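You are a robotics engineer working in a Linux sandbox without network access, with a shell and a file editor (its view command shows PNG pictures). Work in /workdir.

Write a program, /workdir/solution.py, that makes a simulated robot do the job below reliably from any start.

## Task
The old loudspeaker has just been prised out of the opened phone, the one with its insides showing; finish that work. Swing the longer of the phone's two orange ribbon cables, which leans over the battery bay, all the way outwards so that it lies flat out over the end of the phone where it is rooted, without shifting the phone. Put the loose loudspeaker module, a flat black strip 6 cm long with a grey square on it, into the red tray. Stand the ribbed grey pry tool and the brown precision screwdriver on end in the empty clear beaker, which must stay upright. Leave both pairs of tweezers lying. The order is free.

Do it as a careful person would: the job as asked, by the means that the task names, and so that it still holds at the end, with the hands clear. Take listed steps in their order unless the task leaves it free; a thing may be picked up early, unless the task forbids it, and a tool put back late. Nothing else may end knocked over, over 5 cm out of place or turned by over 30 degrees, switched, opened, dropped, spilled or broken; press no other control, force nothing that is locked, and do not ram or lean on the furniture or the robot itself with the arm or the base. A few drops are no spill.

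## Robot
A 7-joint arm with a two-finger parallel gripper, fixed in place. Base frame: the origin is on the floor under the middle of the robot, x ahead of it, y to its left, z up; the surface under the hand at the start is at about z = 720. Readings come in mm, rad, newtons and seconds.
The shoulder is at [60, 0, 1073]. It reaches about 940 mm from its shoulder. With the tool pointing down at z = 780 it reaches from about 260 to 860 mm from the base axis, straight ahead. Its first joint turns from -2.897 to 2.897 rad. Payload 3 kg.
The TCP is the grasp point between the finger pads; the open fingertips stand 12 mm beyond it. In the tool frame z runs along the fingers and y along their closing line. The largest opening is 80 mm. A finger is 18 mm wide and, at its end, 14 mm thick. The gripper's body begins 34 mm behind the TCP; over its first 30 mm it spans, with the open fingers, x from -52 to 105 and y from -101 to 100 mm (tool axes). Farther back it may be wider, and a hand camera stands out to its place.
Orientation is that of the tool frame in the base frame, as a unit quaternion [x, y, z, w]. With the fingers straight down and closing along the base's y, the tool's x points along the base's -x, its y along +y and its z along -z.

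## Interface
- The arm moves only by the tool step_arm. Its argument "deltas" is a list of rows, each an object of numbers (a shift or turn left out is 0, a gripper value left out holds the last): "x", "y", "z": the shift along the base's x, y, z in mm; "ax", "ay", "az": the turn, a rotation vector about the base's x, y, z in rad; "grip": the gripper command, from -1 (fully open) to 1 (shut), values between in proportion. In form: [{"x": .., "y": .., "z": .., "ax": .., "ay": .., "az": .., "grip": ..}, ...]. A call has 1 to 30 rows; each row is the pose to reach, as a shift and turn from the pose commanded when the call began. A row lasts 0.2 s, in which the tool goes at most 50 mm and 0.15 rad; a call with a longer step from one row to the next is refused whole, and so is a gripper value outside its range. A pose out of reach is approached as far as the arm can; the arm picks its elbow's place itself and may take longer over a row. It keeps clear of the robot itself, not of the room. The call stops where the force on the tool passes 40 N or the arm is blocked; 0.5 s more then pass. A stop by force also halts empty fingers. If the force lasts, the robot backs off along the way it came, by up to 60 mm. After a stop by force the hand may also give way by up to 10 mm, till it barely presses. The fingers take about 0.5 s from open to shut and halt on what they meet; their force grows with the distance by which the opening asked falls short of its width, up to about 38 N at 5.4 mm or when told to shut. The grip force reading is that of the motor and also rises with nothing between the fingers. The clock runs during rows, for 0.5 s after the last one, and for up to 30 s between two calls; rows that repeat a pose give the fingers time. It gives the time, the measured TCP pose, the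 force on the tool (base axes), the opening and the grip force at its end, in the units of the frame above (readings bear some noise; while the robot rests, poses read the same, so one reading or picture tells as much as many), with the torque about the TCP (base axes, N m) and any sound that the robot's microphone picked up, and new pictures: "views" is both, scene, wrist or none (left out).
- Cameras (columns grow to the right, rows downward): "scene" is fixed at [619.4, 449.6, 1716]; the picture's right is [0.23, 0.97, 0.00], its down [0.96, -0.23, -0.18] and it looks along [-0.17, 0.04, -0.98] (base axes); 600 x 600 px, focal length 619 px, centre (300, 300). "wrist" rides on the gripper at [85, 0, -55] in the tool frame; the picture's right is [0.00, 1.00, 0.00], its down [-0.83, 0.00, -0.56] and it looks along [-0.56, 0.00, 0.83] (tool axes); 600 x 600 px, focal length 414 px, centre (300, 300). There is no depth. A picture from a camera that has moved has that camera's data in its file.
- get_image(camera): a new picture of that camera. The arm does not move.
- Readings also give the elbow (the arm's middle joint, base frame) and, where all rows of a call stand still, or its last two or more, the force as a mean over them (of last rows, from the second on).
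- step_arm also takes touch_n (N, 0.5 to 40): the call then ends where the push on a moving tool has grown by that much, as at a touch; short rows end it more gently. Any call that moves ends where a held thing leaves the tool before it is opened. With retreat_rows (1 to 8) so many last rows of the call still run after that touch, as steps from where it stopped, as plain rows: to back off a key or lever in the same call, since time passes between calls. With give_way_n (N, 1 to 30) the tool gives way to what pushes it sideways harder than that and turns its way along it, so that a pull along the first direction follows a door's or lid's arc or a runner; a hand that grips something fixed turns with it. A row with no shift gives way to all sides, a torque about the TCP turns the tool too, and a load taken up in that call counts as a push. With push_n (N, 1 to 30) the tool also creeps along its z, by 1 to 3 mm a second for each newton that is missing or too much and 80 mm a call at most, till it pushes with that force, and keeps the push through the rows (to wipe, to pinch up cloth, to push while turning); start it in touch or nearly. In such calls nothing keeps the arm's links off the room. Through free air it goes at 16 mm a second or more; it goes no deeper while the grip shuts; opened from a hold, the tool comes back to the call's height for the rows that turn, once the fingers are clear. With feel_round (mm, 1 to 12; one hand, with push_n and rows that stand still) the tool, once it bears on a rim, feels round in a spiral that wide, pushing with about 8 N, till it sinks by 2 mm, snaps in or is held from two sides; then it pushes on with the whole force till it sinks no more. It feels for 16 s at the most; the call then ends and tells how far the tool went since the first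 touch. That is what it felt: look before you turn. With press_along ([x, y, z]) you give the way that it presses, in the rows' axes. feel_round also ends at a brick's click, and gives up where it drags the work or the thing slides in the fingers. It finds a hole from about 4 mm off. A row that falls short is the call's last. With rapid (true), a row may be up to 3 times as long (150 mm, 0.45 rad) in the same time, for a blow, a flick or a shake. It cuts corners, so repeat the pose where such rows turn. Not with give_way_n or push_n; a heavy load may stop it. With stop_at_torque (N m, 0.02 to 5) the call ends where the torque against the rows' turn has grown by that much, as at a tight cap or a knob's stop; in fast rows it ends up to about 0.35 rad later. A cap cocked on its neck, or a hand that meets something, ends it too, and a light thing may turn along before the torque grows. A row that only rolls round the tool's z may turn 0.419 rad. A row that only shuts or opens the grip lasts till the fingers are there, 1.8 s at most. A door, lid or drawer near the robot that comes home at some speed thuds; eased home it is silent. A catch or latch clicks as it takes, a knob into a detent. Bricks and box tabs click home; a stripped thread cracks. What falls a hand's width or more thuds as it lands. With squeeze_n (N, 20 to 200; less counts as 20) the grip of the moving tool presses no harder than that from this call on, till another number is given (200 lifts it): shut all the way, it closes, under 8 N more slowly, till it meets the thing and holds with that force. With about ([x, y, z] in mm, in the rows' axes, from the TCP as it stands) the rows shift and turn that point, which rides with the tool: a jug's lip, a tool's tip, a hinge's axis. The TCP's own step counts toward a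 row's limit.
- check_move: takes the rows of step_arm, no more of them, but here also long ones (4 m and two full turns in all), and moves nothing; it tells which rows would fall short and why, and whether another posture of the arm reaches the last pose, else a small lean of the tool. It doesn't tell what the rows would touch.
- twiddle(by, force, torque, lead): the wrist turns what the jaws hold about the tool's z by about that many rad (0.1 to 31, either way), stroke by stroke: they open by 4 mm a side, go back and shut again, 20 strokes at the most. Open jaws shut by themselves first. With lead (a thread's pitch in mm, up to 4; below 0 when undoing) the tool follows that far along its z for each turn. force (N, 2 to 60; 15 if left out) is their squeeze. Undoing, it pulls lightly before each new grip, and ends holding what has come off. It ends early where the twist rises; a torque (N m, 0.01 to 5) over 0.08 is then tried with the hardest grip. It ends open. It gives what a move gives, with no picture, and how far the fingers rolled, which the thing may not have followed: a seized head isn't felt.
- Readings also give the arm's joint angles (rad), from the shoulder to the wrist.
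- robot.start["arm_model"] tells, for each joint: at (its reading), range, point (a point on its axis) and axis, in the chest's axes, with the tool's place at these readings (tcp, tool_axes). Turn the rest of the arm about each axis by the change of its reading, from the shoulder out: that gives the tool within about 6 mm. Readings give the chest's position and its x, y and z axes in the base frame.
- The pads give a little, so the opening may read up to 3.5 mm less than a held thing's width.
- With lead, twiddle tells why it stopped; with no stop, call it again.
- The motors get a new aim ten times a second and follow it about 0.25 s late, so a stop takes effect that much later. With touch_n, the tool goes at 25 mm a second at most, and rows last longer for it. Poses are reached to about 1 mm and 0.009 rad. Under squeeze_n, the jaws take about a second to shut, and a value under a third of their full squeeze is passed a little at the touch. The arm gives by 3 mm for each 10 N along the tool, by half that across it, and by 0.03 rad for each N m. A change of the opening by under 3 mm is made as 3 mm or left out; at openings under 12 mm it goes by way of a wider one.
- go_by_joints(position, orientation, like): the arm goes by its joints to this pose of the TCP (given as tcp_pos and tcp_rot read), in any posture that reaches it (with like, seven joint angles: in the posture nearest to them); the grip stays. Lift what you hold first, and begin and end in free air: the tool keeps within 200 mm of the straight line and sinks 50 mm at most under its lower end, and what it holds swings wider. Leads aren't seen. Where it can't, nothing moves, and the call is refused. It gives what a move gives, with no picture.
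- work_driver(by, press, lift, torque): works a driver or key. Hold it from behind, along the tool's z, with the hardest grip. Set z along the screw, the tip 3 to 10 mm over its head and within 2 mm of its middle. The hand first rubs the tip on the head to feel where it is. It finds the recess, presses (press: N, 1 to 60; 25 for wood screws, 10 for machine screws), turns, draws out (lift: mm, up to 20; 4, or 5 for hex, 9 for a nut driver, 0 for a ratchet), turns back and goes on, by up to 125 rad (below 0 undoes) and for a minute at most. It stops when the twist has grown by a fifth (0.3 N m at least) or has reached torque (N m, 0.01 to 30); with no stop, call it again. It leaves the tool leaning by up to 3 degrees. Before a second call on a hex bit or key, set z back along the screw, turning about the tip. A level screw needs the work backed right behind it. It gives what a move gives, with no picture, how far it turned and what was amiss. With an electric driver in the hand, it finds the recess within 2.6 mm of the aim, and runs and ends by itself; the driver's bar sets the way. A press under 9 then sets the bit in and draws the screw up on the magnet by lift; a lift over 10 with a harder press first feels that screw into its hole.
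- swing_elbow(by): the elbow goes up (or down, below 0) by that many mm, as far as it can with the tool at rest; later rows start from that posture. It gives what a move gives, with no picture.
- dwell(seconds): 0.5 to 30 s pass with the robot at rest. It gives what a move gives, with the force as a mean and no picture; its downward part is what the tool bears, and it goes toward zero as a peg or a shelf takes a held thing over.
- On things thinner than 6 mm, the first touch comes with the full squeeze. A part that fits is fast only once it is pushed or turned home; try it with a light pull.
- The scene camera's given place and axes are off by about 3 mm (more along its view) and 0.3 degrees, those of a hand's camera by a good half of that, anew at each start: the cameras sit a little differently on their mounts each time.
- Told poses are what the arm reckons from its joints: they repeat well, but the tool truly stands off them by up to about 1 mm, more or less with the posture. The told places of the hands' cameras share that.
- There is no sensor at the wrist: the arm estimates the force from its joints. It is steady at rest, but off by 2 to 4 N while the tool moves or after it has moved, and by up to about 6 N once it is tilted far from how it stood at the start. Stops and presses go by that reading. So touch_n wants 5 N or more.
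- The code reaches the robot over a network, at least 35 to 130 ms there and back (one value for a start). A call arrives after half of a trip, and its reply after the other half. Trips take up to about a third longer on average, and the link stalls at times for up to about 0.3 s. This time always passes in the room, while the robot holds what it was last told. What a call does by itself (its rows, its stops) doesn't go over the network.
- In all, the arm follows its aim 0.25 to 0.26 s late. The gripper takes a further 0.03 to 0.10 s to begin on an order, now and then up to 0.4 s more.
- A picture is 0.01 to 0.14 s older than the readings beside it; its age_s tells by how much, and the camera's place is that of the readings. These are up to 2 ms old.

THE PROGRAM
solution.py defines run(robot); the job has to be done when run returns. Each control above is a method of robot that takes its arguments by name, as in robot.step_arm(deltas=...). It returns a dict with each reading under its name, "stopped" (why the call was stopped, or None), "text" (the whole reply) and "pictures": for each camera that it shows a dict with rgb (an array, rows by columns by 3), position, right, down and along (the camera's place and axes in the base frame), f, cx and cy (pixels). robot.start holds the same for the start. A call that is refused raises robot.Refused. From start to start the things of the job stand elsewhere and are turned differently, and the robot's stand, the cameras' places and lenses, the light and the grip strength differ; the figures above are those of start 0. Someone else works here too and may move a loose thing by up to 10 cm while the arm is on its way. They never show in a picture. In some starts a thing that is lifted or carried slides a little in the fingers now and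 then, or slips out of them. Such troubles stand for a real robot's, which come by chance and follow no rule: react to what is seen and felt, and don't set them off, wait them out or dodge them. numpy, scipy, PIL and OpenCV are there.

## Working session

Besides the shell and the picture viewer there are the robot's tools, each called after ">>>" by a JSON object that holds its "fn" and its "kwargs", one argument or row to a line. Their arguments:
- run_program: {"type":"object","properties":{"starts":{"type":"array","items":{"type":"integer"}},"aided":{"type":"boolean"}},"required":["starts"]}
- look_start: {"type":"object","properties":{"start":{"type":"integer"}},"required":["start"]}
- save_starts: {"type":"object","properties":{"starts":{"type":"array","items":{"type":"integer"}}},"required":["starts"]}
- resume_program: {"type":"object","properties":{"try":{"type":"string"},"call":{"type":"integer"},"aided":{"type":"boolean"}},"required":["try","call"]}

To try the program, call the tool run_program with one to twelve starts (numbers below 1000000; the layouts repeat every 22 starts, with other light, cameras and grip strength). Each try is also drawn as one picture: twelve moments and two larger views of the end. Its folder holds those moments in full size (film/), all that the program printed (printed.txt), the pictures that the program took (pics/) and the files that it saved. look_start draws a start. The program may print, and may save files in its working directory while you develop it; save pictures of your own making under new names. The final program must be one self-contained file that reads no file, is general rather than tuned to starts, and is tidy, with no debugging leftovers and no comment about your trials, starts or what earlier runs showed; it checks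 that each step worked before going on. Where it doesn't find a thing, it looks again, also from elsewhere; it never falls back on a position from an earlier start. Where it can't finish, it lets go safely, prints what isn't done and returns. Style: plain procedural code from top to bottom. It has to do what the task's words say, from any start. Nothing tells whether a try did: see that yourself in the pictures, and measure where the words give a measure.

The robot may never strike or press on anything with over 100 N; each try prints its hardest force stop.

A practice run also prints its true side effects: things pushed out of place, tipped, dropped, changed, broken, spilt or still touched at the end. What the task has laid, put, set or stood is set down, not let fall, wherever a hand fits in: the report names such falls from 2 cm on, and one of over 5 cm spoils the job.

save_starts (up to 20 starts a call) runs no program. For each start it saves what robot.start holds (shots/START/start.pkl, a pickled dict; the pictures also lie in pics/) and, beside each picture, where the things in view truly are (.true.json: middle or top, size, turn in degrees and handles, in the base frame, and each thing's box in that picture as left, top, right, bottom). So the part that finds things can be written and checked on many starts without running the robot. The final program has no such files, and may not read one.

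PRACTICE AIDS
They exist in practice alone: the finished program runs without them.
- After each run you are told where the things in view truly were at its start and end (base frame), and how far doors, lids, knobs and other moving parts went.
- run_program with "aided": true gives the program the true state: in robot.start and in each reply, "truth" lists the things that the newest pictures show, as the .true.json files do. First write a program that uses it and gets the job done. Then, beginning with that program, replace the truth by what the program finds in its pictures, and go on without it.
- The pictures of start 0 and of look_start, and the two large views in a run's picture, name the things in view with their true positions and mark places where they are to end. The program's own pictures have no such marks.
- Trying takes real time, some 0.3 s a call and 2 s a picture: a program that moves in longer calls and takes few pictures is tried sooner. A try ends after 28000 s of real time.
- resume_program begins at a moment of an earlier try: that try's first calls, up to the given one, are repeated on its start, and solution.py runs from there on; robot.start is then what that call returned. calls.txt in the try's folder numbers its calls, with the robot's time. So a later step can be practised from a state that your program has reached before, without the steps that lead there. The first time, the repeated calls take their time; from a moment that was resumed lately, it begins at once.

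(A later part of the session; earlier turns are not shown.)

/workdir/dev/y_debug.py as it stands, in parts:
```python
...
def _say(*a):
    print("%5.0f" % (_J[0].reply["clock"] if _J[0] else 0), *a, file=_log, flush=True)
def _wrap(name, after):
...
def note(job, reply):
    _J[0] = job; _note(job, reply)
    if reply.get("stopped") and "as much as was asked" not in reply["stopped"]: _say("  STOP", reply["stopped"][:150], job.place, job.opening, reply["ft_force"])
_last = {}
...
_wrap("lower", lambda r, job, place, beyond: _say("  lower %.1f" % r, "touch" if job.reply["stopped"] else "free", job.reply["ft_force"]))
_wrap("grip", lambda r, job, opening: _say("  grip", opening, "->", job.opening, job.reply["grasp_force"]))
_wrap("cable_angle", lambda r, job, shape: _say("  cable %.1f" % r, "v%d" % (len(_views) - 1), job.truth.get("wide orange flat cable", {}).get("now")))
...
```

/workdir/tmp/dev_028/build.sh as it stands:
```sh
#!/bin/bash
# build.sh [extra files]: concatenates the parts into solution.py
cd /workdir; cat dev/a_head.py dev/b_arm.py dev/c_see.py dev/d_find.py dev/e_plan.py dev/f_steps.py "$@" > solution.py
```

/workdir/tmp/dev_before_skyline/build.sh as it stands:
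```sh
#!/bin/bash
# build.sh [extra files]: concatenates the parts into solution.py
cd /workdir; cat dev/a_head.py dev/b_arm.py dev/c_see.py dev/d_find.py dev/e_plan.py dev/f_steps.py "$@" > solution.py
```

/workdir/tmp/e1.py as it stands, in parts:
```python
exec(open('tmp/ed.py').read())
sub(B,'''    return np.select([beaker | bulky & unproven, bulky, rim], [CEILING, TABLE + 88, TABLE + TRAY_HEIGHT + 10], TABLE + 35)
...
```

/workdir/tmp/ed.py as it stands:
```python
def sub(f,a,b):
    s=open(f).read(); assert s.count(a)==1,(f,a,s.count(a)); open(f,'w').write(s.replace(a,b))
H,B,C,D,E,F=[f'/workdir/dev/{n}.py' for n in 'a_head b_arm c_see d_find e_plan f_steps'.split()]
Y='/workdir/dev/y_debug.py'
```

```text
truly, at the end (base frame, mm): wide orange flat cable middle [526.0, 416.0, 727.0], turned to 0.5 degrees (shut 0.0, open 180.0); old loudspeaker module middle [772.0, 323.0, 726.0], turned -176.0 degrees; red job tray middle [771.0, 325.0, 745.0], turned 93.0 degrees; ribbed pry tool middle [705.0, 610.0, 801.0], turned -154.0 degrees; clear water beaker middle [695.0, 588.0, 778.0], turned -165.0 degrees; precision screwdriver middle [704.0, 592.0, 776.0], turned 35.0 degrees; swivel cap middle [719.0, 603.0, 831.0], turned to 15.0 degrees (shut 0.0, open 360.0); blue flux box middle [661.0, 694.0, 750.0], turned -46.0 degrees; white pry card middle [619.0, 613.0, 720.0], turned -90.0 degrees; small steel bracket middle [592.0, 520.0, 720.0], turned -90.0 degrees; solder paste box middle [629.0, 713.0, 738.0], turned -115.0 degrees; sim eject pin middle [567.0, 656.0, 720.0], turned -90.0 degrees; wipes box middle [702.0, 755.0, 761.0], turned -47.0 degrees; navy tin lid middle [599.0, 733.0, 736.0], turned -90.0 degrees; clear parts tub middle [660.0,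 748.0, 750.0], turned -46.0 degrees; amber heat tape roll middle [633.0, 758.0, 740.0], turned -90.0 degrees
truly, parts that move: wide orange flat cable turns from 0 (shut) to 180 (open) degrees: 158 at the start, 0.5 to 158 on the way, 0.5 at the end; short brown flat cable turns from 0 (shut) to 100 (open) degrees: -0 at the start, -0 to -0 on the way, -0 at the end; wide cable plug turns from -25 (shut) to 1 (open) degrees: -11 at the start, -25 to 1 on the way, 1 at the end; wide cable middle turns from -25 (shut) to 1 (open) degrees: -7.1 at the start, -25 to -4.6 on the way, -4.6 at the end; old phone battery pull tab turns from -9 (shut) to 180 (open) degrees: -9 at the start, -9 to -9 on the way, -9 at the end; ports drawer slides from 0 (shut) to 105 (open) mm: 0 at the start, 0 to 0 on the way, 0 at the end; old phone battery lead turns from -10 (shut) to 170 (open) degrees: -0.1 at the start, -0.1 to -0.1 on the way, -0.1 at the end; brackets drawer slides from 0 (shut) to 105 (open) mm: 0 at the start, 0 to 0 on the way, 0 at the end
stand_tool: it slipped out of the fingers
check_tool: the screwdriver does not stand in the beaker
All done.

start 107: the program ran to its end; ended at 376 s after 144 calls; force stops 0; side effects: none; picture: runs/029_start107/film.png
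truly, at the start (base frame, mm): wide orange flat cable middle [471.0, 350.0, 734.0], turned to 158.0 degrees (shut 0.0, open 180.0); old loudspeaker module middle [587.0, 400.0, 722.0], turned -90.0 degrees; red job tray middle [810.0, 219.0, 745.0], turned -101.0 degrees; ribbed pry tool middle [451.0, 585.0, 724.0], turned 171.0 degrees; clear water beaker middle [676.0, 446.0, 778.0], turned 156.0 degrees; precision screwdriver middle [489.0, 544.0, 726.0], turned -37.0 degrees; ports drawer middle [649.0, 17.0, 839.0], slid to 0.0 (shut 0.0, open 105.0); cameras drawer middle [649.0, -70.0, 839.0], slid to 0.0 (shut 0.0, open 105.0); small parts cabinet middle [645.0, -70.0, 798.0], turned 90.0 degrees; brackets drawer middle [649.0, 17.0, 788.0], slid to 0.0 (shut 0.0, open 105.0); speakers drawer middle [649.0, -157.0, 839.0], slid to 0.0 (shut 0.0, open 105.0); trays drawer middle [649.0, -70.0, 788.0], slid to 0.0 (shut 0.0, open 105.0); motors drawer middle [649.0, -157.0, 788.0], slid to 0.0 (shut 0.0, open 105.0); scrap drawer middle [649.0, 17.0, 737.0], slid to 0.0 (shut 0.0, open 105.0); screws drawer middle [649.0, -70.0, 737.0], slid to 0.0 (shut 0.0, open 105.0); old phone battery pull tab middle [536.0, 206.0, 722.0], turned to -9.0 degrees (shut -9.0, open 180.0)
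truly, at the end (base frame, mm): wide orange flat cable middle [476.0, 316.0, 727.0], turned to 0.5 degrees (shut 0.0, open 180.0); old loudspeaker module middle [804.0, 198.0, 726.0], turned -11.0 degrees; red job tray middle [811.0, 219.0, 745.0], turned -101.0 degrees; ribbed pry tool middle [684.0, 443.0, 793.0], turned 117.0 degrees; clear water beaker middle [676.0, 446.0, 778.0], turned 156.0 degrees; precision screwdriver middle [679.0, 434.0, 776.0], turned -79.0 degrees; swivel cap middle [682.0, 418.0, 832.0], turned to 2.2 degrees (shut 0.0, open 360.0); small steel bracket middle [542.0, 420.0, 720.0], turned -90.0 degrees; white pry card middle [569.0, 513.0, 720.0], turned -90.0 degrees; blue flux box middle [611.0, 594.0, 750.0], turned -46.0 degrees; solder paste box middle [579.0, 613.0, 738.0], turned -115.0 degrees; sim eject pin middle [517.0, 556.0, 720.0], turned -90.0 degrees; wipes box middle [652.0, 655.0, 761.0], turned -47.0 degrees; old phone battery lead middle [530.0, 285.0, 723.0], turned to -0.1 degrees (shut -10.0, open 170.0); clear parts tub middle [610.0, 648.0, 750.0], turned -46.0 degrees; opened phone middle [446.0, 384.0, 724.0], turned -92.0 degrees
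truly, parts that move: wide orange flat cable turns from 0 (shut) to 180 (open) degrees: 158 at the start, 0.5 to 158 on the way, 0.5 at the end; ports drawer slides from 0 (shut) to 105 (open) mm: 0 at the start, 0 to 0 on the way, 0 at the end; cameras drawer slides from 0 (shut) to 105 (open) mm: 0 at the start, 0 to 0 on the way, 0 at the end; brackets drawer slides from 0 (shut) to 105 (open) mm: 0 at the start, 0 to 0 on the way, 0 at the end; speakers drawer slides from 0 (shut) to 105 (open) mm: 0 at the start, 0 to 0 on the way, 0 at the end; trays drawer slides from 0 (shut) to 105 (open) mm: 0 at the start, 0 to 0 on the way, 0 at the end; motors drawer slides from 0 (shut) to 105 (open) mm: 0 at the start, 0 to 0 on the way, 0 at the end; scrap drawer slides from 0 (shut) to 105 (open) mm: 0 at the start, 0 to 0 on the way, 0 at the end
All done.

start 108: the program ran to its end; ended at 356 s after 177 calls; force stops 0; side effects: none; picture: runs/029_start108/film.png
truly, at the start (base frame, mm): wide orange flat cable middle [298.0, 369.0, 734.0], turned to 158.0 degrees (shut 0.0, open 180.0); old loudspeaker module middle [344.0, 486.0, 722.0], turned -45.0 degrees; red job tray middle [701.0, 542.0, 745.0], turned -141.0 degrees; ribbed pry tool middle [117.0, 521.0, 724.0], turned -144.0 degrees; clear water beaker middle [287.0, 806.0, 778.0], turned 28.0 degrees; precision screwdriver middle [173.0, 518.0, 726.0], turned 8.0 degrees; screen cleaner spray trigger middle [24.0, 767.0, 900.0], turned to -0.0 degrees (shut 0.0, open 20.0); perforated tweezer leaf middle [130.0, 494.0, 726.0], turned to 1.7 degrees (shut 0.0, open 2.0); perforated tweezers middle [120.0, 492.0, 723.0], turned -168.0 degrees; fine tweezers middle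 [154.0, 472.0, 724.0], turned 46.0 degrees; old blue toothbrush middle [66.0, 566.0, 727.0], turned -45.0 degrees; fine tweezer leaf middle [154.0, 462.0, 724.0], turned to 8.2 degrees (shut 0.0, open 8.0); wide cable plug middle [262.0, 408.0, 764.0], turned to -11.0 degrees (shut -25.0, open 1.0); sim eject pin middle [184.0, 546.0, 720.0], turned -45.0 degrees; navy tin lid middle [152.0, 624.0, 736.0], turned -45.0 degrees; swivel cap middle [231.0, 526.0, 728.0], turned to 0.0 degrees (shut 0.0, open 360.0)
truly, at the end (base frame, mm): wide orange flat cable middle [325.0, 348.0, 727.0], turned to 0.4 degrees (shut 0.0, open 180.0); old loudspeaker module middle [683.0, 528.0, 726.0], turned -51.0 degrees; red job tray middle [701.0, 542.0, 745.0], turned -141.0 degrees; ribbed pry tool middle [72.0, 415.0, 724.0], turned 141.0 degrees; clear water beaker middle [287.0, 806.0, 778.0], turned 28.0 degrees; precision screwdriver middle [297.0, 810.0, 776.0], turned 21.0 degrees; fine tweezers middle [154.0, 471.0, 724.0], turned 44.0 degrees; fine tweezer leaf middle [154.0, 461.0, 724.0], turned to 8.2 degrees (shut 0.0, open 8.0); perforated tweezer leaf middle [131.0, 496.0, 723.0], turned to 1.7 degrees (shut 0.0, open 2.0); perforated tweezers middle [122.0, 495.0, 721.0], turned -170.0 degrees; old blue toothbrush middle [66.0, 566.0, 727.0], turned -45.0 degrees; sim eject pin middle [184.0, 546.0, 720.0], turned -45.0 degrees; opened phone middle [256.0, 375.0, 724.0], turned -47.0 degrees; navy tin lid middle [152.0, 624.0, 736.0], turned -45.0 degrees; black pry card middle [146.0, 617.0, 720.0], turned -45.0 degrees; short brown flat cable middle [257.0, 338.0, 723.0], turned to -0.0 degrees (shut 0.0, open 100.0)
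truly, parts that move: wide orange flat cable turns from 0 (shut) to 180 (open) degrees: 158 at the start, 0.4 to 158 on the way, 0.4 at the end; screen cleaner spray trigger turns from 0 (shut) to 20 (open) degrees: -0 at the start, -0 to -0 on the way, -0 at the end; perforated tweezer leaf turns from 0 (shut) to 2 (open) degrees: 1.7 at the start, 1.7 to 1.7 on the way, 1.7 at the end; fine tweezer leaf turns from 0 (shut) to 8 (open) degrees: 8.2 at the start, 8.2 to 8.2 on the way, 8.2 at the end; wide cable plug turns from -25 (shut) to 1 (open) degrees: -11 at the start, -25 to 1 on the way, 1 at the end; swivel cap turns from 0 (shut) to 360 (open) degrees: 0 at the start, -0.5 to 12.6 on the way, 0.2 at the end; wide cable middle turns from -25 (shut) to 1 (open) degrees: -7.1 at the start, -25 to -4.3 on the way, -4.3 at the end; short brown flat cable turns from 0 (shut) to 100 (open) degrees: -0 at the start, -0 to -0 on the way, -0 at the end
stand_tool: the hand could not rise
check_tool: the hand could not rise
survey: the hand could not rise
check_tool: the hand could not rise
survey: the hand could not rise
check_tool: the hand could not rise
survey: the hand could not rise
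check_tool: the hand could not rise
survey: the hand could not rise
check_tool: the hand could not rise
survey: the hand could not rise
check_tool: the hand could not rise
check_cable: the hand could not rise
survey: the hand could not rise
check_cable: the hand could not rise
survey: the hand could not rise
check_cable: the hand could not rise
survey: the hand could not rise
check_cable: the hand could not rise
survey: the hand could not rise
check_cable: the hand could not rise
survey: the hand could not rise
check_cable: the hand could not rise
survey: the hand could not rise
check_cable: the hand could not rise
check_speaker: the hand could not rise
survey: the hand could not rise
check_speaker: the hand could not rise
survey: the hand could not rise
check_speaker: the hand could not rise
survey: the hand could not rise
check_speaker: the hand could not rise
survey: the hand could not rise
check_speaker: the hand could not rise
survey: the hand could not rise
check_speaker: the hand could not rise
survey: the hand could not rise
check_speaker: the hand could not rise
check_tool: the hand could not rise
survey: the hand could not rise
check_tool: the hand could not rise
survey: the hand could not rise
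check_tool: the hand could not rise
survey: the hand could not rise
check_tool: the hand could not rise
survey: the hand could not rise
check_tool: the hand could not rise
survey: the hand could not rise
check_tool: the hand could not rise
survey: the hand could not rise
check_tool: the hand could not rise
check_tool: the hand could not rise
survey: the hand could not rise
check_tool: the hand could not rise
survey: the hand could not rise
check_tool: the hand could not rise
survey: the hand could not rise
check_tool: the hand could not rise
survey: the hand could not rise
check_tool: the hand could not rise
survey: the hand could not rise
check_tool: the hand could not rise
survey: the hand could not rise
check_tool: the hand could not rise
Not done: lay the ribbon cable out flat; put the loudspeaker into the tray; stand the screwdriver in the beaker; stand the pry tool in the beaker

start 109: the program ran to its end; ended at 380 s after 146 calls; force stops 0; side effects: none; picture: runs/029_start109/film.png
truly, at the start (base frame, mm): wide orange flat cable middle [471.0, 500.0, 734.0], turned to 158.0 degrees (shut 0.0, open 180.0); old loudspeaker module middle [587.0, 550.0, 722.0], turned -90.0 degrees; red job tray middle [758.0, 351.0, 745.0], turned 96.0 degrees; ribbed pry tool middle [451.0, 735.0, 724.0], turned 171.0 degrees; clear water beaker middle [680.0, 574.0, 778.0], turned -17.0 degrees; precision screwdriver middle [488.0, 694.0, 726.0], turned -37.0 degrees; cameras drawer middle [649.0, 80.0, 839.0], slid to 0.0 (shut 0.0, open 105.0); ports drawer middle [649.0, 167.0, 839.0], slid to 0.0 (shut 0.0, open 105.0); speakers drawer middle [649.0, -7.0, 839.0], slid to 0.0 (shut 0.0, open 105.0); small parts cabinet middle [645.0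, 80.0, 798.0], turned 90.0 degrees; trays drawer middle [649.0, 80.0, 788.0], slid to 0.0 (shut 0.0, open 105.0); brackets drawer middle [649.0, 167.0, 788.0], slid to 0.0 (shut 0.0, open 105.0); motors drawer middle [649.0, -7.0, 788.0], slid to 0.0 (shut 0.0, open 105.0); screws drawer middle [649.0, 80.0, 737.0], slid to 0.0 (shut 0.0, open 105.0); scrap drawer middle [649.0, 167.0, 737.0], slid to 0.0 (shut 0.0, open 105.0); picks drawer middle [649.0, -7.0, 737.0], slid to 0.0 (shut 0.0, open 105.0)
truly, at the end (base frame, mm): wide orange flat cable middle [476.0, 466.0, 727.0], turned to 1.7 degrees (shut 0.0, open 180.0); old loudspeaker module middle [762.0, 328.0, 726.0], turned 6.0 degrees; red job tray middle [759.0, 351.0, 745.0], turned 96.0 degrees; ribbed pry tool middle [699.0, 571.0, 799.0], turned 136.0 degrees; clear water beaker middle [680.0, 574.0, 778.0], turned -17.0 degrees; precision screwdriver middle [689.0, 564.0, 777.0], turned -46.0 degrees; swivel cap middle [700.0, 553.0, 833.0], turned to 17.3 degrees (shut 0.0, open 360.0); small steel bracket middle [542.0, 570.0, 720.0], turned -90.0 degrees; white pry card middle [569.0, 663.0, 720.0], turned -90.0 degrees; front camera module middle [530.0, 506.0, 722.0], turned -57.0 degrees; blue flux box middle [611.0, 744.0, 750.0], turned -46.0 degrees; old phone battery lead middle [530.0, 435.0, 723.0], turned to -0.1 degrees (shut -10.0, open 170.0); sim eject pin middle [517.0, 706.0, 720.0], turned -90.0 degrees; teal phone middle [835.0, 540.0, 724.0], turned -94.0 degrees; opened phone middle [446.0, 534.0, 724.0], turned -92.0 degrees; solder paste box middle [578.0, 764.0, 738.0], turned -115.0 degrees
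truly, parts that move: wide orange flat cable turns from 0 (shut) to 180 (open) degrees: 158 at the start, 1.7 to 158 on the way, 1.7 at the end; cameras drawer slides from 0 (shut) to 105 (open) mm: 0 at the start, 0 to 0 on the way, 0 at the end; ports drawer slides from 0 (shut) to 105 (open) mm: 0 at the start, 0 to 0 on the way, 0 at the end; speakers drawer slides from 0 (shut) to 105 (open) mm: 0 at the start, 0 to 0 on the way, 0 at the end; trays drawer slides from 0 (shut) to 105 (open) mm: 0 at the start, 0 to 0 on the way, 0 at the end; brackets drawer slides from 0 (shut) to 105 (open) mm: 0 at the start, 0 to 0 on the way, 0 at the end; motors drawer slides from 0 (shut) to 105 (open) mm: 0 at the start, 0 to 0 on the way, 0 at the end; screws drawer slides from 0 (shut) to 105 (open) mm: 0 at the start, 0 to 0 on the way, 0 at the end
All done.

start 110: the program ran to its end; ended at 489 s after 193 calls; force stops 0; side effects: none; picture: runs/029_start110/film.png
truly, at the start (base frame, mm): wide orange flat cable middle [421.0, 450.0, 734.0], turned to 158.0 degrees (shut 0.0, open 180.0); old loudspeaker module middle [537.0, 500.0, 722.0], turned -90.0 degrees; red job tray middle [635.0, 330.0, 745.0], turned -90.0 degrees; ribbed pry tool middle [401.0, 685.0, 724.0], turned 171.0 degrees; clear water beaker middle [624.0, 571.0, 778.0], turned -81.0 degrees; precision screwdriver middle [439.0, 644.0, 726.0], turned -37.0 degrees; brackets drawer middle [599.0, 117.0, 788.0], slid to 0.0 (shut 0.0, open 105.0); old phone battery pull tab middle [487.0, 306.0, 722.0], turned to -9.0 degrees (shut -9.0, open 180.0); old phone battery middle [458.0, 334.0, 722.0], turned -136.0 degrees; small parts cabinet middle [595.0,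 30.0, 798.0], turned 90.0 degrees; scrap drawer middle [599.0, 117.0, 737.0], slid to 0.0 (shut 0.0, open 105.0); old phone battery lead middle [480.0, 385.0, 723.0], turned to -0.1 degrees (shut -10.0, open 170.0); wide cable middle middle [423.0, 478.0, 747.0], turned to -7.1 degrees (shut -25.0, open 1.0); wide cable plug middle [424.0, 503.0, 764.0], turned to -11.0 degrees (shut -25.0, open 1.0); front camera module middle [480.0, 456.0, 722.0], turned -57.0 degrees; short brown flat cable middle [371.0, 456.0, 723.0], turned to -0.0 degrees (shut 0.0, open 100.0)
truly, at the end (base frame, mm): old loudspeaker module middle [635.0, 330.0, 726.0], turned -90.0 degrees; red job tray middle [635.0, 330.0, 745.0], turned -90.0 degrees; ribbed pry tool middle [645.0, 572.0, 800.0], turned 147.0 degrees; clear water beaker middle [624.0, 571.0, 778.0], turned -81.0 degrees; precision screwdriver middle [633.0, 565.0, 776.0], turned -34.0 degrees; swivel cap middle [648.0, 555.0, 832.0], turned to -5.7 degrees (shut 0.0, open 360.0); white pry card middle [519.0, 613.0, 720.0], turned -90.0 degrees; blue flux box middle [561.0, 694.0, 750.0], turned -46.0 degrees; small steel bracket middle [492.0, 520.0, 720.0], turned -90.0 degrees; solder paste box middle [529.0, 713.0, 738.0], turned -115.0 degrees; front camera module middle [480.0, 456.0, 722.0], turned -57.0 degrees; sim eject pin middle [467.0, 656.0, 720.0], turned -90.0 degrees; wipes box middle [602.0, 755.0, 761.0], turned -47.0 degrees; clear parts tub middle [560.0, 748.0, 750.0], turned -46.0 degrees; navy tin lid middle [499.0, 733.0, 736.0], turned -90.0 degrees; black port tester middle [602.0, 755.0, 736.0], turned -44.0 degrees
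truly, parts that move: wide orange flat cable turns from 0 (shut) to 180 (open) degrees: 158 at the start, -0 to 158 on the way, -0 at the end; brackets drawer slides from 0 (shut) to 105 (open) mm: 0 at the start, 0 to 0 on the way, 0 at the end; old phone battery pull tab turns from -9 (shut) to 180 (open) degrees: -9 at the start, -9 to -9 on the way, -9 at the end; scrap drawer slides from 0 (shut) to 105 (open) mm: 0 at the start, 0 to 0 on the way, 0 at the end; old phone battery lead turns from -10 (shut) to 170 (open) degrees: -0.1 at the start, -0.1 to -0.1 on the way, -0.1 at the end; wide cable middle turns from -25 (shut) to 1 (open) degrees: -7.1 at the start, -25 to -0.2 on the way, -0.2 at the end; wide cable plug turns from -25 (shut) to 1 (open) degrees: -11 at the start, -25 to -6 on the way, -6 at the end; short brown flat cable turns from 0 (shut) to 100 (open) degrees: -0 at the start, -0 to -0 on the way, -0 at the end
stand_tool: it slipped out of the fingers
check_tool: the pry tool does not stand in the beaker
All done.

start 111: the program ran to its end; ended at 509 s after 186 calls; force stops 0; side effects: none; picture: runs/029_start111/film.png
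truly, at the start (base frame, mm): wide orange flat cable middle [545.0, 20.0, 734.0], turned to 158.0 degrees (shut 0.0, open 180.0); old loudspeaker module middle [663.0, -26.0, 722.0], turned -135.0 degrees; red job tray middle [590.0, -219.0, 745.0], turned -47.0 degrees; ribbed pry tool middle [697.0, 201.0, 724.0], turned 126.0 degrees; clear water beaker middle [762.0, -10.0, 778.0], turned -85.0 degrees; precision screwdriver middle [694.0, 145.0, 726.0], turned -82.0 degrees; wide cable plug middle [585.0, 56.0, 764.0], turned to -11.0 degrees (shut -25.0, open 1.0); wide cable middle middle [566.0, 39.0, 747.0], turned to -7.1 degrees (shut -25.0, open 1.0); short brown flat cable middle [514.0, 60.0, 723.0], turned to -0.0 degrees (shut 0.0, open 100.0); old phone battery lead middle [541.0, -67.0, 723.0], turned to -0.1 degrees (shut -10.0, open 170.0); opened phone middle [551.0, 62.0, 724.0], turned -137.0 degrees; old phone battery middle [489.0, -88.0, 722.0], turned 179.0 degrees; front camera module middle [591.0, -17.0, 722.0], turned -102.0 degrees; old phone battery pull tab middle [490.0, -127.0, 722.0], turned to -9.0 degrees (shut -9.0, open 180.0); small steel bracket middle [645.0, 20.0, 720.0], turned -135.0 degrees; swivel cap middle [703.0, 87.0, 728.0], turned to 0.0 degrees (shut 0.0, open 360.0)
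truly, at the end (base frame, mm): wide orange flat cable middle [524.0, -7.0, 727.0], turned to 0.6 degrees (shut 0.0, open 180.0); old loudspeaker module middle [590.0, -223.0, 726.0], turned -145.0 degrees; red job tray middle [590.0, -219.0, 745.0], turned -47.0 degrees; ribbed pry tool middle [761.0, -31.0, 800.0], turned 121.0 degrees; clear water beaker middle [762.0, -10.0, 778.0], turned -85.0 degrees; precision screwdriver middle [769.0, -18.0, 776.0], turned -61.0 degrees; swivel cap middle [778.0, -34.0, 831.0], turned to -4.6 degrees (shut 0.0, open 360.0); white pry card middle [730.0, 66.0, 720.0], turned -135.0 degrees; small steel bracket middle [645.0, 20.0, 720.0], turned -135.0 degrees; blue flux box middle [817.0, 94.0, 750.0], turned -91.0 degrees; front camera module middle [591.0, -17.0, 722.0], turned -102.0 degrees; solder paste box middle [808.0, 131.0, 738.0], turned -160.0 degrees; sim eject pin middle [723.0, 134.0, 720.0], turned -135.0 degrees; wipes box middle [889.0, 108.0, 761.0], turned -92.0 degrees; navy tin lid middle [801.0, 166.0, 736.0], turned -135.0 degrees; clear parts tub middle [855.0, 133.0, 750.0], turned -91.0 degrees
truly, parts that move: wide orange flat cable turns from 0 (shut) to 180 (open) degrees: 158 at the start, 0.6 to 158 on the way, 0.6 at the end; wide cable plug turns from -25 (shut) to 1 (open) degrees: -11 at the start, -25 to -7.3 on the way, -7.3 at the end; wide cable middle turns from -25 (shut) to 1 (open) degrees: -7.1 at the start, -25 to -0.6 on the way, -0.6 at the end; short brown flat cable turns from 0 (shut) to 100 (open) degrees: -0 at the start, -0 to -0 on the way, -0 at the end; old phone battery lead turns from -10 (shut) to 170 (open) degrees: -0.1 at the start, -0.1 to -0.1 on the way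, -0.1 at the end; old phone battery pull tab turns from -9 (shut) to 180 (open) degrees: -9 at the start, -9 to -9 on the way, -9 at the end; swivel cap turns from 0 (shut) to 360 (open) degrees: 0 at the start, -4.6 to 4.4 on the way, -4.6 at the end; ports drawer slides from 0 (shut) to 105 (open) mm: 0 at the start, 0 to 0 on the way, 0 at the end
stand_tool: the fingers met something above the table
check_tool: the screwdriver does not stand in the beaker
stand_tool: the pry tool is not where it was
check_tool: the pry tool does not stand in the beaker
All done.
```

View /workdir/runs/029_start103/film.png

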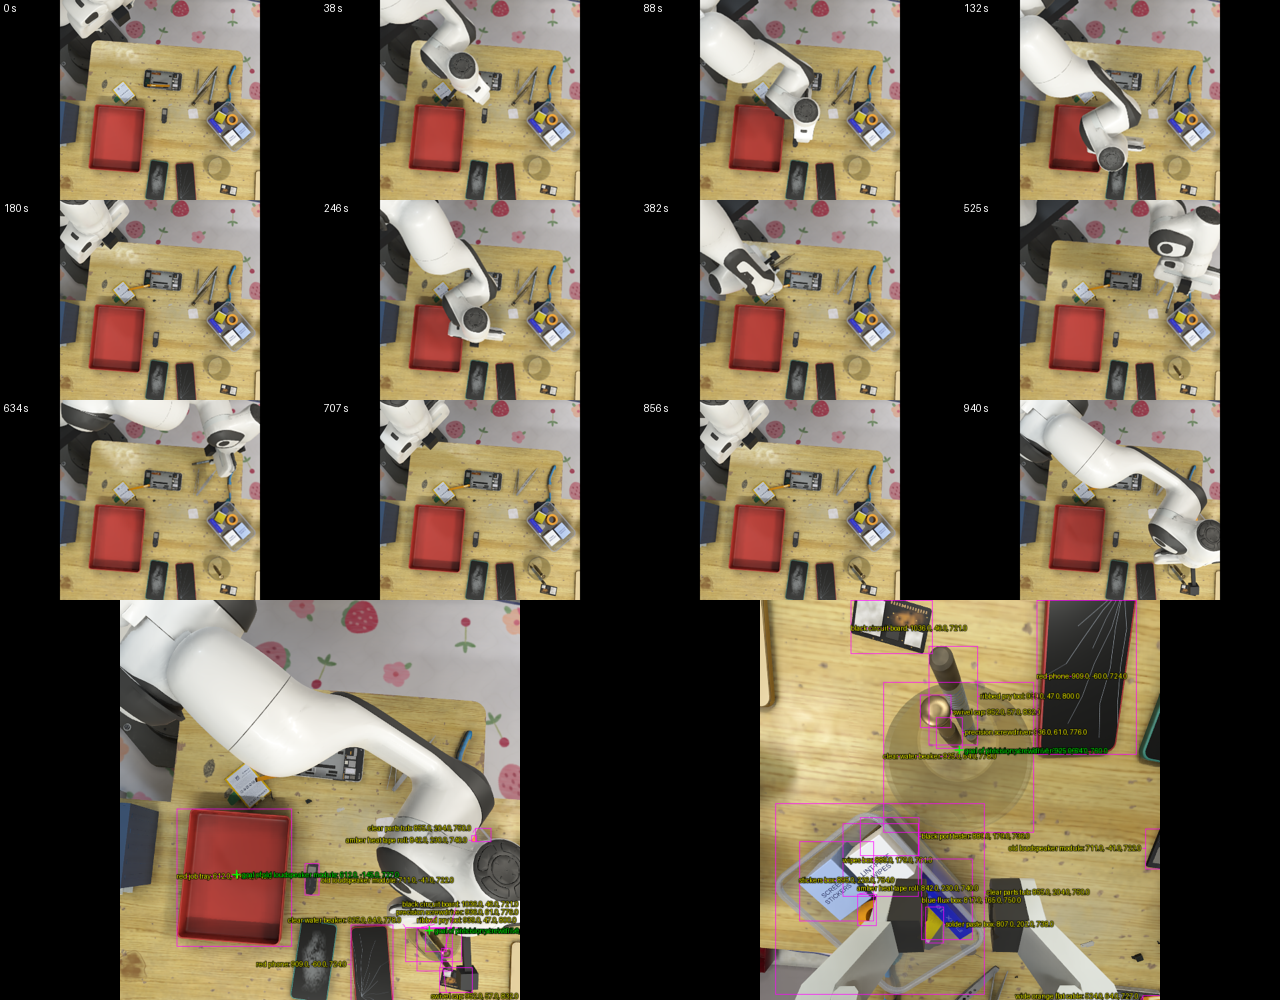

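```bash
cd /workdir && cp solution.py tmp/solution_029.py; ls runs/029_start108 runs/029_start108/pics | head -60; sed -n '112,140p' runs/029_start108/calls.txt | cut -c1-400
```

```text
runs/029_start108:
calls.txt
film
film.png
pics
printed.txt
solution.py

runs/029_start108/pics:
000_scene.json
000_scene.png
000_wrist.json
000_wrist.png
002_scene.json
002_scene.png
005_wrist.json
005_wrist.png
008_wrist.json
008_wrist.png
012_wrist.json
012_wrist.png
024_wrist.json
024_wrist.png
028_scene.json
028_scene.png
031_wrist.json
031_wrist.png
034_wrist.json
034_wrist.png
039_wrist.json
039_wrist.png
059_wrist.json
059_wrist.png
061_scene.json
061_scene.png
064_wrist.json
064_wrist.png
068_wrist.json
068_wrist.png
073_wrist.json
073_wrist.png
087_wrist.json
087_wrist.png
092_wrist.json
092_wrist.png
098_wrist.json
098_wrist.png
104_wrist.json
104_wrist.png
112_wrist.json
112_wrist.png
114_scene.json
114_scene.png
117_wrist.json
117_wrist.png
121_wrist.json
121_wrist.png
126_wrist.json
126_wrist.png
112 300.9 s step_arm
113 301.6 s step_arm
114 302.5 s step_arm
115 303.3 s step_arm
116 304.2 s step_arm
117 305.0 s step_arm
118 305.9 s step_arm
119 306.7 s step_arm
120 307.6 s step_arm
121 308.4 s step_arm
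122 309.3 s step_arm
123 310.1 s step_arm
124 311.0 s step_arm
125 311.9 s step_arm
126 312.7 s step_arm
127 313.6 s step_arm
128 314.4 s step_arm
129 315.3 s step_arm
130 316.1 s step_arm
131 317.2 s step_arm
132 318.0 s step_arm
133 318.9 s step_arm
134 319.6 s step_arm
135 320.6 s step_arm
136 321.3 s step_arm
137 322.2 s step_arm
138 323.2 s step_arm
139 323.9 s step_arm
140 324.8 s step_arm
```

```bash
cd /workdir && python3 - <<'E'
exec(open('tmp/ed.py').read())
sub(Y,'''_say("  STOP", reply["stopped"][:150], job.place, job.opening, reply["ft_force"])''','''_say("  STOP", reply["stopped"][:150], job.place, job.opening, reply["ft_force"], np.round(job.joints, 2).tolist())''')
sub(Y,'''_wrap("grip", lambda r, job, opening: _say("  grip", opening, "->", job.opening, job.reply["grasp_force"]))''','''_wrap("grip", lambda r, job, opening: _say("  grip", opening, "->", job.opening, job.reply["grasp_force"], np.round(job.joints, 2).tolist()))''')
E
dev/build.sh dev/y_debug.py; sed -n '95,113p' runs/029_start108/calls.txt; ls runs/029_start108/pics | tail -8; cat runs/029_start108/pics/126_wrist.json
```

```text
95 272.8 s get_image
96 274.0 s step_arm
97 276.8 s step_arm
98 279.1 s step_arm
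99 280.3 s step_arm
100 280.3 s get_image
101 282.3 s step_arm
102 283.8 s step_arm
103 285.6 s step_arm
104 289.5 s step_arm
105 290.5 s step_arm
106 292.0 s step_arm
107 294.6 s step_arm
108 295.5 s step_arm
109 296.6 s step_arm
110 298.2 s step_arm
111 299.7 s step_arm
112 300.9 s step_arm
113 301.6 s step_arm
114_scene.json
114_scene.png
117_wrist.json
117_wrist.png
121_wrist.json
121_wrist.png
126_wrist.json
126_wrist.png
{"position": [64.6, 471.5, 790.6], "right": [-0.5838, 0.7994, 0.1421], "down": [0.7157, 0.4241, 0.5549], "along": [0.3834, 0.4257, -0.8197], "f": 414.5, "cx": 300.0, "cy": 300.0, "age_s": 0.018}
```

>>> {"fn": "run_program", "kwargs": {
  "starts": [103,108],
  "aided": true
}}

```text
start 103: the program ran to its end; ended at 402 s after 170 calls; force stops 0; side effects: none; picture: runs/030_start103/film.png
truly, at the start (base frame, mm): wide orange flat cable middle [545.0, 91.0, 734.0], turned to 158.0 degrees (shut 0.0, open 180.0); old loudspeaker module middle [663.0, 45.0, 722.0], turned -135.0 degrees; red job tray middle [612.0, -145.0, 745.0], turned -135.0 degrees; ribbed pry tool middle [697.0, 272.0, 724.0], turned 126.0 degrees; clear water beaker middle [925.0, 64.0, 778.0], turned 136.0 degrees; precision screwdriver middle [694.0, 216.0, 726.0], turned -82.0 degrees; wide cable plug middle [585.0, 127.0, 764.0], turned to -11.0 degrees (shut -25.0, open 1.0); wide cable middle middle [566.0, 110.0, 747.0], turned to -7.1 degrees (shut -25.0, open 1.0); short brown flat cable middle [514.0, 131.0, 723.0], turned to -0.0 degrees (shut 0.0, open 100.0); old phone battery middle [489.0, -17.0, 722.0], turned 179.0 degrees; opened phone middle [551.0, 132.0, 724.0], turned -137.0 degrees; old phone battery lead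 middle [541.0, 4.0, 723.0], turned to -0.1 degrees (shut -10.0, open 170.0); old phone battery pull tab middle [490.0, -57.0, 722.0], turned to -9.0 degrees (shut -9.0, open 180.0); front camera module middle [591.0, 54.0, 722.0], turned -102.0 degrees
truly, at the end (base frame, mm): wide orange flat cable middle [524.0, 64.0, 727.0], turned to 0.5 degrees (shut 0.0, open 180.0); old loudspeaker module middle [612.0, -146.0, 726.0], turned -135.0 degrees; red job tray middle [612.0, -145.0, 745.0], turned -135.0 degrees; ribbed pry tool middle [939.0, 46.0, 800.0], turned 165.0 degrees; clear water beaker middle [925.0, 64.0, 778.0], turned 136.0 degrees; precision screwdriver middle [936.0, 62.0, 776.0], turned -22.0 degrees; swivel cap middle [952.0, 55.0, 832.0], turned to 75.4 degrees (shut 0.0, open 360.0); wipes box middle [889.0, 179.0, 761.0], turned -92.0 degrees; blue flux box middle [817.0, 165.0, 750.0], turned -91.0 degrees; black port tester middle [889.0, 179.0, 736.0], turned -89.0 degrees; clear parts tub middle [855.0, 204.0, 750.0], turned -91.0 degrees; stickers box middle [895.0, 226.0, 754.0], turned -90.0 degrees; red phone middle [909.0, -60.0, 724.0], turned -127.0 degrees; solder paste box middle [807.0, 202.0, 738.0], turned -160.0 degrees; amber heat tape roll middle [842.0, 230.0, 740.0], turned -135.0 degrees; black circuit board middle [1036.0, 46.0, 721.0], turned -143.0 degrees
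truly, parts that move: wide orange flat cable turns from 0 (shut) to 180 (open) degrees: 158 at the start, 0.5 to 158 on the way, 0.5 at the end; wide cable plug turns from -25 (shut) to 1 (open) degrees: -11 at the start, -25 to -7.4 on the way, -7.4 at the end; wide cable middle turns from -25 (shut) to 1 (open) degrees: -7.1 at the start, -25 to -0.4 on the way, -0.4 at the end; short brown flat cable turns from 0 (shut) to 100 (open) degrees: -0 at the start, -0 to -0 on the way, -0 at the end; old phone battery lead turns from -10 (shut) to 170 (open) degrees: -0.1 at the start, -0.1 to -0.1 on the way, -0.1 at the end; old phone battery pull tab turns from -9 (shut) to 180 (open) degrees: -9 at the start, -9 to -9 on the way, -9 at the end; brackets drawer slides from 0 (shut) to 105 (open) mm: 0 at the start, 0 to 0 on the way, 0 at the end; alcohol pump dish slides from 0 (shut) to 4 (open) mm: -0 at the start, -0 to -0 on the way, -0 at the end
stand_tool: the fingers did not close on the screwdriver
check_tool: the screwdriver does not stand in the beaker
All done.

start 108: the program ran to its end; ended at 426 s after 167 calls; force stops 0; side effects: none; picture: runs/030_start108/film.png
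truly, at the start (base frame, mm): wide orange flat cable middle [298.0, 369.0, 734.0], turned to 158.0 degrees (shut 0.0, open 180.0); old loudspeaker module middle [344.0, 486.0, 722.0], turned -45.0 degrees; red job tray middle [701.0, 542.0, 745.0], turned -141.0 degrees; ribbed pry tool middle [117.0, 521.0, 724.0], turned -144.0 degrees; clear water beaker middle [287.0, 806.0, 778.0], turned 28.0 degrees; precision screwdriver middle [173.0, 518.0, 726.0], turned 8.0 degrees; screen cleaner spray trigger middle [24.0, 767.0, 900.0], turned to -0.0 degrees (shut 0.0, open 20.0); perforated tweezer leaf middle [130.0, 494.0, 726.0], turned to 1.7 degrees (shut 0.0, open 2.0); perforated tweezers middle [120.0, 492.0, 723.0], turned -168.0 degrees; fine tweezers middle [154.0, 472.0, 724.0], turned 46.0 degrees; old blue toothbrush middle [66.0, 566.0, 727.0], turned -45.0 degrees; fine tweezer leaf middle [154.0, 462.0, 724.0], turned to 8.2 degrees (shut 0.0, open 8.0); wide cable plug middle [262.0, 408.0, 764.0], turned to -11.0 degrees (shut -25.0, open 1.0); sim eject pin middle [184.0, 546.0, 720.0], turned -45.0 degrees; navy tin lid middle [152.0, 624.0, 736.0], turned -45.0 degrees; swivel cap middle [231.0, 526.0, 728.0], turned to 0.0 degrees (shut 0.0, open 360.0)
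truly, at the end (base frame, mm): wide orange flat cable middle [325.0, 348.0, 727.0], turned to 0.1 degrees (shut 0.0, open 180.0); old loudspeaker module middle [683.0, 527.0, 726.0], turned -52.0 degrees; red job tray middle [701.0, 542.0, 745.0], turned -141.0 degrees; ribbed pry tool middle [304.0, 820.0, 799.0], turned 178.0 degrees; clear water beaker middle [287.0, 806.0, 778.0], turned 28.0 degrees; precision screwdriver middle [298.0, 805.0, 776.0], turned 5.0 degrees; swivel cap middle [316.0, 807.0, 831.0], turned to 0.8 degrees (shut 0.0, open 360.0); wipes box middle [209.0, 712.0, 761.0], turned -2.0 degrees; black port tester middle [209.0, 713.0, 736.0], turned 1.0 degrees; alcohol pump dish middle [130.0, 859.0, 805.0], slid to -0.0 (shut 0.0, open 4.0); stickers box middle [162.0, 718.0, 754.0], turned 0.0 degrees; clear parts tub middle [185.0, 678.0, 750.0], turned -1.0 degrees; blue flux box middle [224.0, 640.0, 750.0], turned -1.0 degrees; blue solder wick spool middle [163.0, 718.0, 730.0], turned -45.0 degrees; black circuit board middle [343.0, 859.0, 721.0], turned -53.0 degrees; alcohol dispenser middle [130.0, 859.0, 759.0], turned 135.0 degrees
truly, parts that move: wide orange flat cable turns from 0 (shut) to 180 (open) degrees: 158 at the start, 0.1 to 158 on the way, 0.1 at the end; screen cleaner spray trigger turns from 0 (shut) to 20 (open) degrees: -0 at the start, -0 to -0 on the way, -0 at the end; perforated tweezer leaf turns from 0 (shut) to 2 (open) degrees: 1.7 at the start, 1.7 to 1.7 on the way, 1.7 at the end; fine tweezer leaf turns from 0 (shut) to 8 (open) degrees: 8.2 at the start, 8.2 to 8.2 on the way, 8.2 at the end; wide cable plug turns from -25 (shut) to 1 (open) degrees: -11 at the start, -25 to 1 on the way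, 1 at the end; swivel cap turns from 0 (shut) to 360 (open) degrees: 0 at the start, -3.2 to 9.5 on the way, 0.8 at the end; wide cable middle turns from -25 (shut) to 1 (open) degrees: -7.1 at the start, -25 to -3.8 on the way, -3.8 at the end; short brown flat cable turns from 0 (shut) to 100 (open) degrees: -0 at the start, -0 to -0 on the way, -0 at the end
stand_tool: the fingers met something above the table
check_tool: the screwdriver does not stand in the beaker
All done.
```

```bash
cd /workdir && cat > solution.py <<'E'
import numpy as np
def run(robot):
    s=robot.start
    print({k:s[k] for k in ("tcp_pos","tcp_rot","joint angles","opening","elbow","stopped")})
    print(s["text"][:600])
    for z in (30,60,100,150,200):
        try: print(z, robot.check_move(deltas=[{"z":z}])["text"][:400])
        except Exception as e: print(z,e)
    for k in range(4):
        r=robot.step_arm(deltas=[{"z":30},{"z":60}])
        print(r["tcp_pos"],r["tcp_rot"],r["joint angles"],r["elbow"],r["stopped"])
    r=robot.step_arm(deltas=[{}],views="both")
E
ls runs/029_start103/pics | head -50 | tr '\n' ' '; cat dev/z_resume.py tmp/mkresume.py; cat tmp/plan.py | head -50
```

```text
000_scene.json 000_scene.png 000_wrist.json 000_wrist.png 002_scene.json 002_scene.png 005_wrist.json 005_wrist.png 008_wrist.json 008_wrist.png 012_wrist.json 012_wrist.png 024_wrist.json 024_wrist.png 027_scene.json 027_scene.png 030_wrist.json 030_wrist.png 033_wrist.json 033_wrist.png 037_wrist.json 037_wrist.png 048_scene.json 048_scene.png 051_wrist.json 051_wrist.png 053_wrist.json 053_wrist.png 057_wrist.json 057_wrist.png 068_scene.json 068_scene.png 071_wrist.json 071_wrist.png 073_wrist.json 073_wrist.png 077_wrist.json 077_wrist.png 088_scene.json 088_scene.png 090_wrist.json 090_wrist.png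 093_wrist.json 093_wrist.png 097_wrist.json 097_wrist.png 107_scene.json 107_scene.png 109_wrist.json 109_wrist.png 

_run2 = run; _acc = accomplish
def accomplish(job, shape, step, verify):
    return _acc(job, shape, step, verify) if shape.name in ['loudspeaker'] else True
class _R:
    def __init__(s, r): s.r = r
    def __getattr__(s, k): return getattr(s.r, k)
def run(robot):
    r = _R(robot)
    st = dict(robot.step_arm(deltas=[dict(grip=-1.0)] * 3))
    st["pictures"] = {c: robot.get_image(camera=c)["pictures"][c] for c in ("scene", "wrist")}
    st["arm_model"] = {'at': [1.32174, -0.26738, 0.0082, 2.21762, 0.00262, 1.19084, 1.32872], 'range': [[-2.86234, 2.86234], [-1.72788, 1.72788], [-2.86234, 2.86234], [0.10472, 3.03687], [-2.86234, 2.86234], [-0.57596, 3.12414], [-3.64774, 2.07694]], 'point': [[60.0, 0.0, 0.0], [60.0, 0.0, 0.0], [39.4, -80.9, 304.8], [58.4, -3.6, 326.6], [151.0, 372.4, 261.0], [151.0, 372.4, 261.0], [172.1, 457.9, 154.0]], 'axis': [[0.0, 0.0, 1.0], [-0.9691, 0.2465, 0.0], [-0.0651, -0.2561, 0.9645], [-0.9711, 0.2388, -0.0022], [0.2226, 0.9018, -0.3704], [-0.9708, 0.2397, 0.0003], [-0.0001, 0.0006, -1.0]], 'slides': [False, False, False, False, False, False, False], 'tcp': [172.1, 457.9, 54.0], 'tool_axes': [[-1.0, 0.0001, 0.0001], [0.0001, 1.0, 0.0006], [-0.0001, 0.0006, -1.0]]}; st["chest position"] = [-0.1, -0.1, 1073.0]
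    r.start = st
    _run2(r)
# mkresume.py START "shape names to do" -> dev/z_resume.py (practice only)
import sys,pickle,numpy as np
st=pickle.load(open(f'/workdir/shots/{sys.argv[1]}/start.pkl','rb'))
m={k:np.array(v).tolist() for k,v in st['arm_model'].items()}
open('/workdir/dev/z_resume.py','w').write(f'''

_run2 = run; _acc = accomplish
def accomplish(job, shape, step, verify):
    return _acc(job, shape, step, verify) if shape.name in {sys.argv[2].split(',')!r} else True
class _R:
    def __init__(s, r): s.r = r
    def __getattr__(s, k): return getattr(s.r, k)
def run(robot):
    r = _R(robot)
    st = dict(robot.step_arm(deltas=[dict(grip=-1.0)] * 3))
    st["pictures"] = {{c: robot.get_image(camera=c)["pictures"][c] for c in ("scene", "wrist")}}
    st["arm_model"] = {m!r}; st["chest position"] = {list(map(float,st['chest position']))!r}
    r.start = st
    _run2(r)
''')
import sys,time; sys.path.insert(0,'tmp'); sys.path.insert(0,'.')
from data import *
import solution as S, cv2
from types import SimpleNamespace as NS
np.set_printoptions(precision=0,suppress=True,linewidth=200)
def th(P,k): return NS(place=P[k][0]*[1,1,0]+[0,0,720],heading=P[k][1])
def mk(st,P):
    model={k:np.array(v,float) for k,v in st['arm_model'].items()}; chest=np.array(st['chest position'],float)
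    v=S.read_picture(None,st['pictures']['scene'],'scene'); c=v.position+v.along*(S.TABLE-v.position[2])/v.along[2]
    job=NS(model=model,chest=chest,shoulder=chest+model['point'][1],middle=c,load=np.zeros((0,3)),width=0,tried=np.zeros((0,3)),stood={},scene=v,view=v)
    S.note(job,st)
    sp=S.search(v,S.SPEAKER,th(P,'speaker').place,25)[0]; v.position=v.position+th(P,'speaker').place-sp.place
    job.beaker=th(P,'beaker'); job.tray=th(P,'tray'); job.phone=th(P,'phone'); job.bulky=S.chart_bulky(job)
    return job
def desc(o,t):
    p,f=o.poses[0]; a=S.level(t.heading)
    return 'c%.1f o%.0f u%.0f fw%.2f roll%.2f cam%+d %s g%s'%(o.total,o.opening,(p-t.place)@a,np.arcsin(f[:,2]@a),f[2,1],np.sign(f[:,0]@a+1e-2),'F' if o.final else 'relay',np.minimum(o.least,99)[[0,1,2,4]])
def G(job,shape,t,d):
    o=S.grasps(job,shape,t)
    for x in o: x.cost+=0 if x.final else d
    return S.cheapest(job,o)
def setload(job,shape,t,g):
    u0,u1,v0,v1=S.outline(shape); body=S.block((u0,u1),(v0,v1),(0,2*shape.middle),8)@S.turn(S.UP*t.heading).T
    job.load=(t.place+body-g.poses[0][0])@g.poses[0][1]
if __name__=='__main__':
  for s,st,P in scenes(eval(sys.argv[1])):
    t0=time.time(); job=mk(st,P); out=[]
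    C=S.cheapest; last=[None]
    def ch(*a,**k): last[0]=C(*a,**k); return last[0]
    S.cheapest=ch
    try:
        ph=th(P,'phone'); job.flat=S.chart_flat(job,S.PHONE,ph); S.choose_sweep(job,ph); o=last[0]
        out.append('cable c%.1f %s g%s'%(o.total,np.round(o.hand,1).tolist(),np.minimum(o.least,99)[[0,1,2,4]]))
    except RuntimeError as e: out.append('cable FAIL')
    taken=np.zeros((0,3)); gone=[]
    for k,shape in (('speaker',S.SPEAKER),('driver',S.DRIVER),('pry',S.PRY)):
      try:
        t=th(P,k); job.load=np.zeros((0,3)); job.flat=S.chart_flat(job,shape,t)
        pts=S.grid(t.place,390,1.5); m=job.flat.field<0
        for sh,tt in gone: m&=S.outside(sh,tt,pts)>(4 if sh is S.SPEAKER else 1.5)
        job.flat=S.chart(m,pts); gone.append((shape,t))
        g=G(job,shape,t,3); out.append(k[:3]+' '+desc(g,t)); setload(job,shape,t,g)
        if not g.final:
            o=S.choose_free_spot(job,shape,t,g); d=S.turn_between(g.poses[0][1],o.poses[0][1])[2]
            out.append('  spot c%.1f d%s tw%.1f'%(o.total,S.own_coordinates(th(P,'pry'),o.place)[:2],d))
            t=NS(place=o.place,heading=t.heading+d); job.load=np.zeros((0,3)); g=G(job,shape,t,7); out.append('  '+desc(g,t)); setload(job,shape,t,g)
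        job.flat=S.NOTHING
        if k=='speaker': o=S.choose_spot_in_tray(job,t,g); out.append('tray c%.1f g%.0f'%(o.total,o.least[1]))
        else:
            p,f=g.poses[0]; down=S.level(t.heading)@f; foot=(t.place+shape.middle*S.UP-p)@f+S.outline(shape)[1]*down
```

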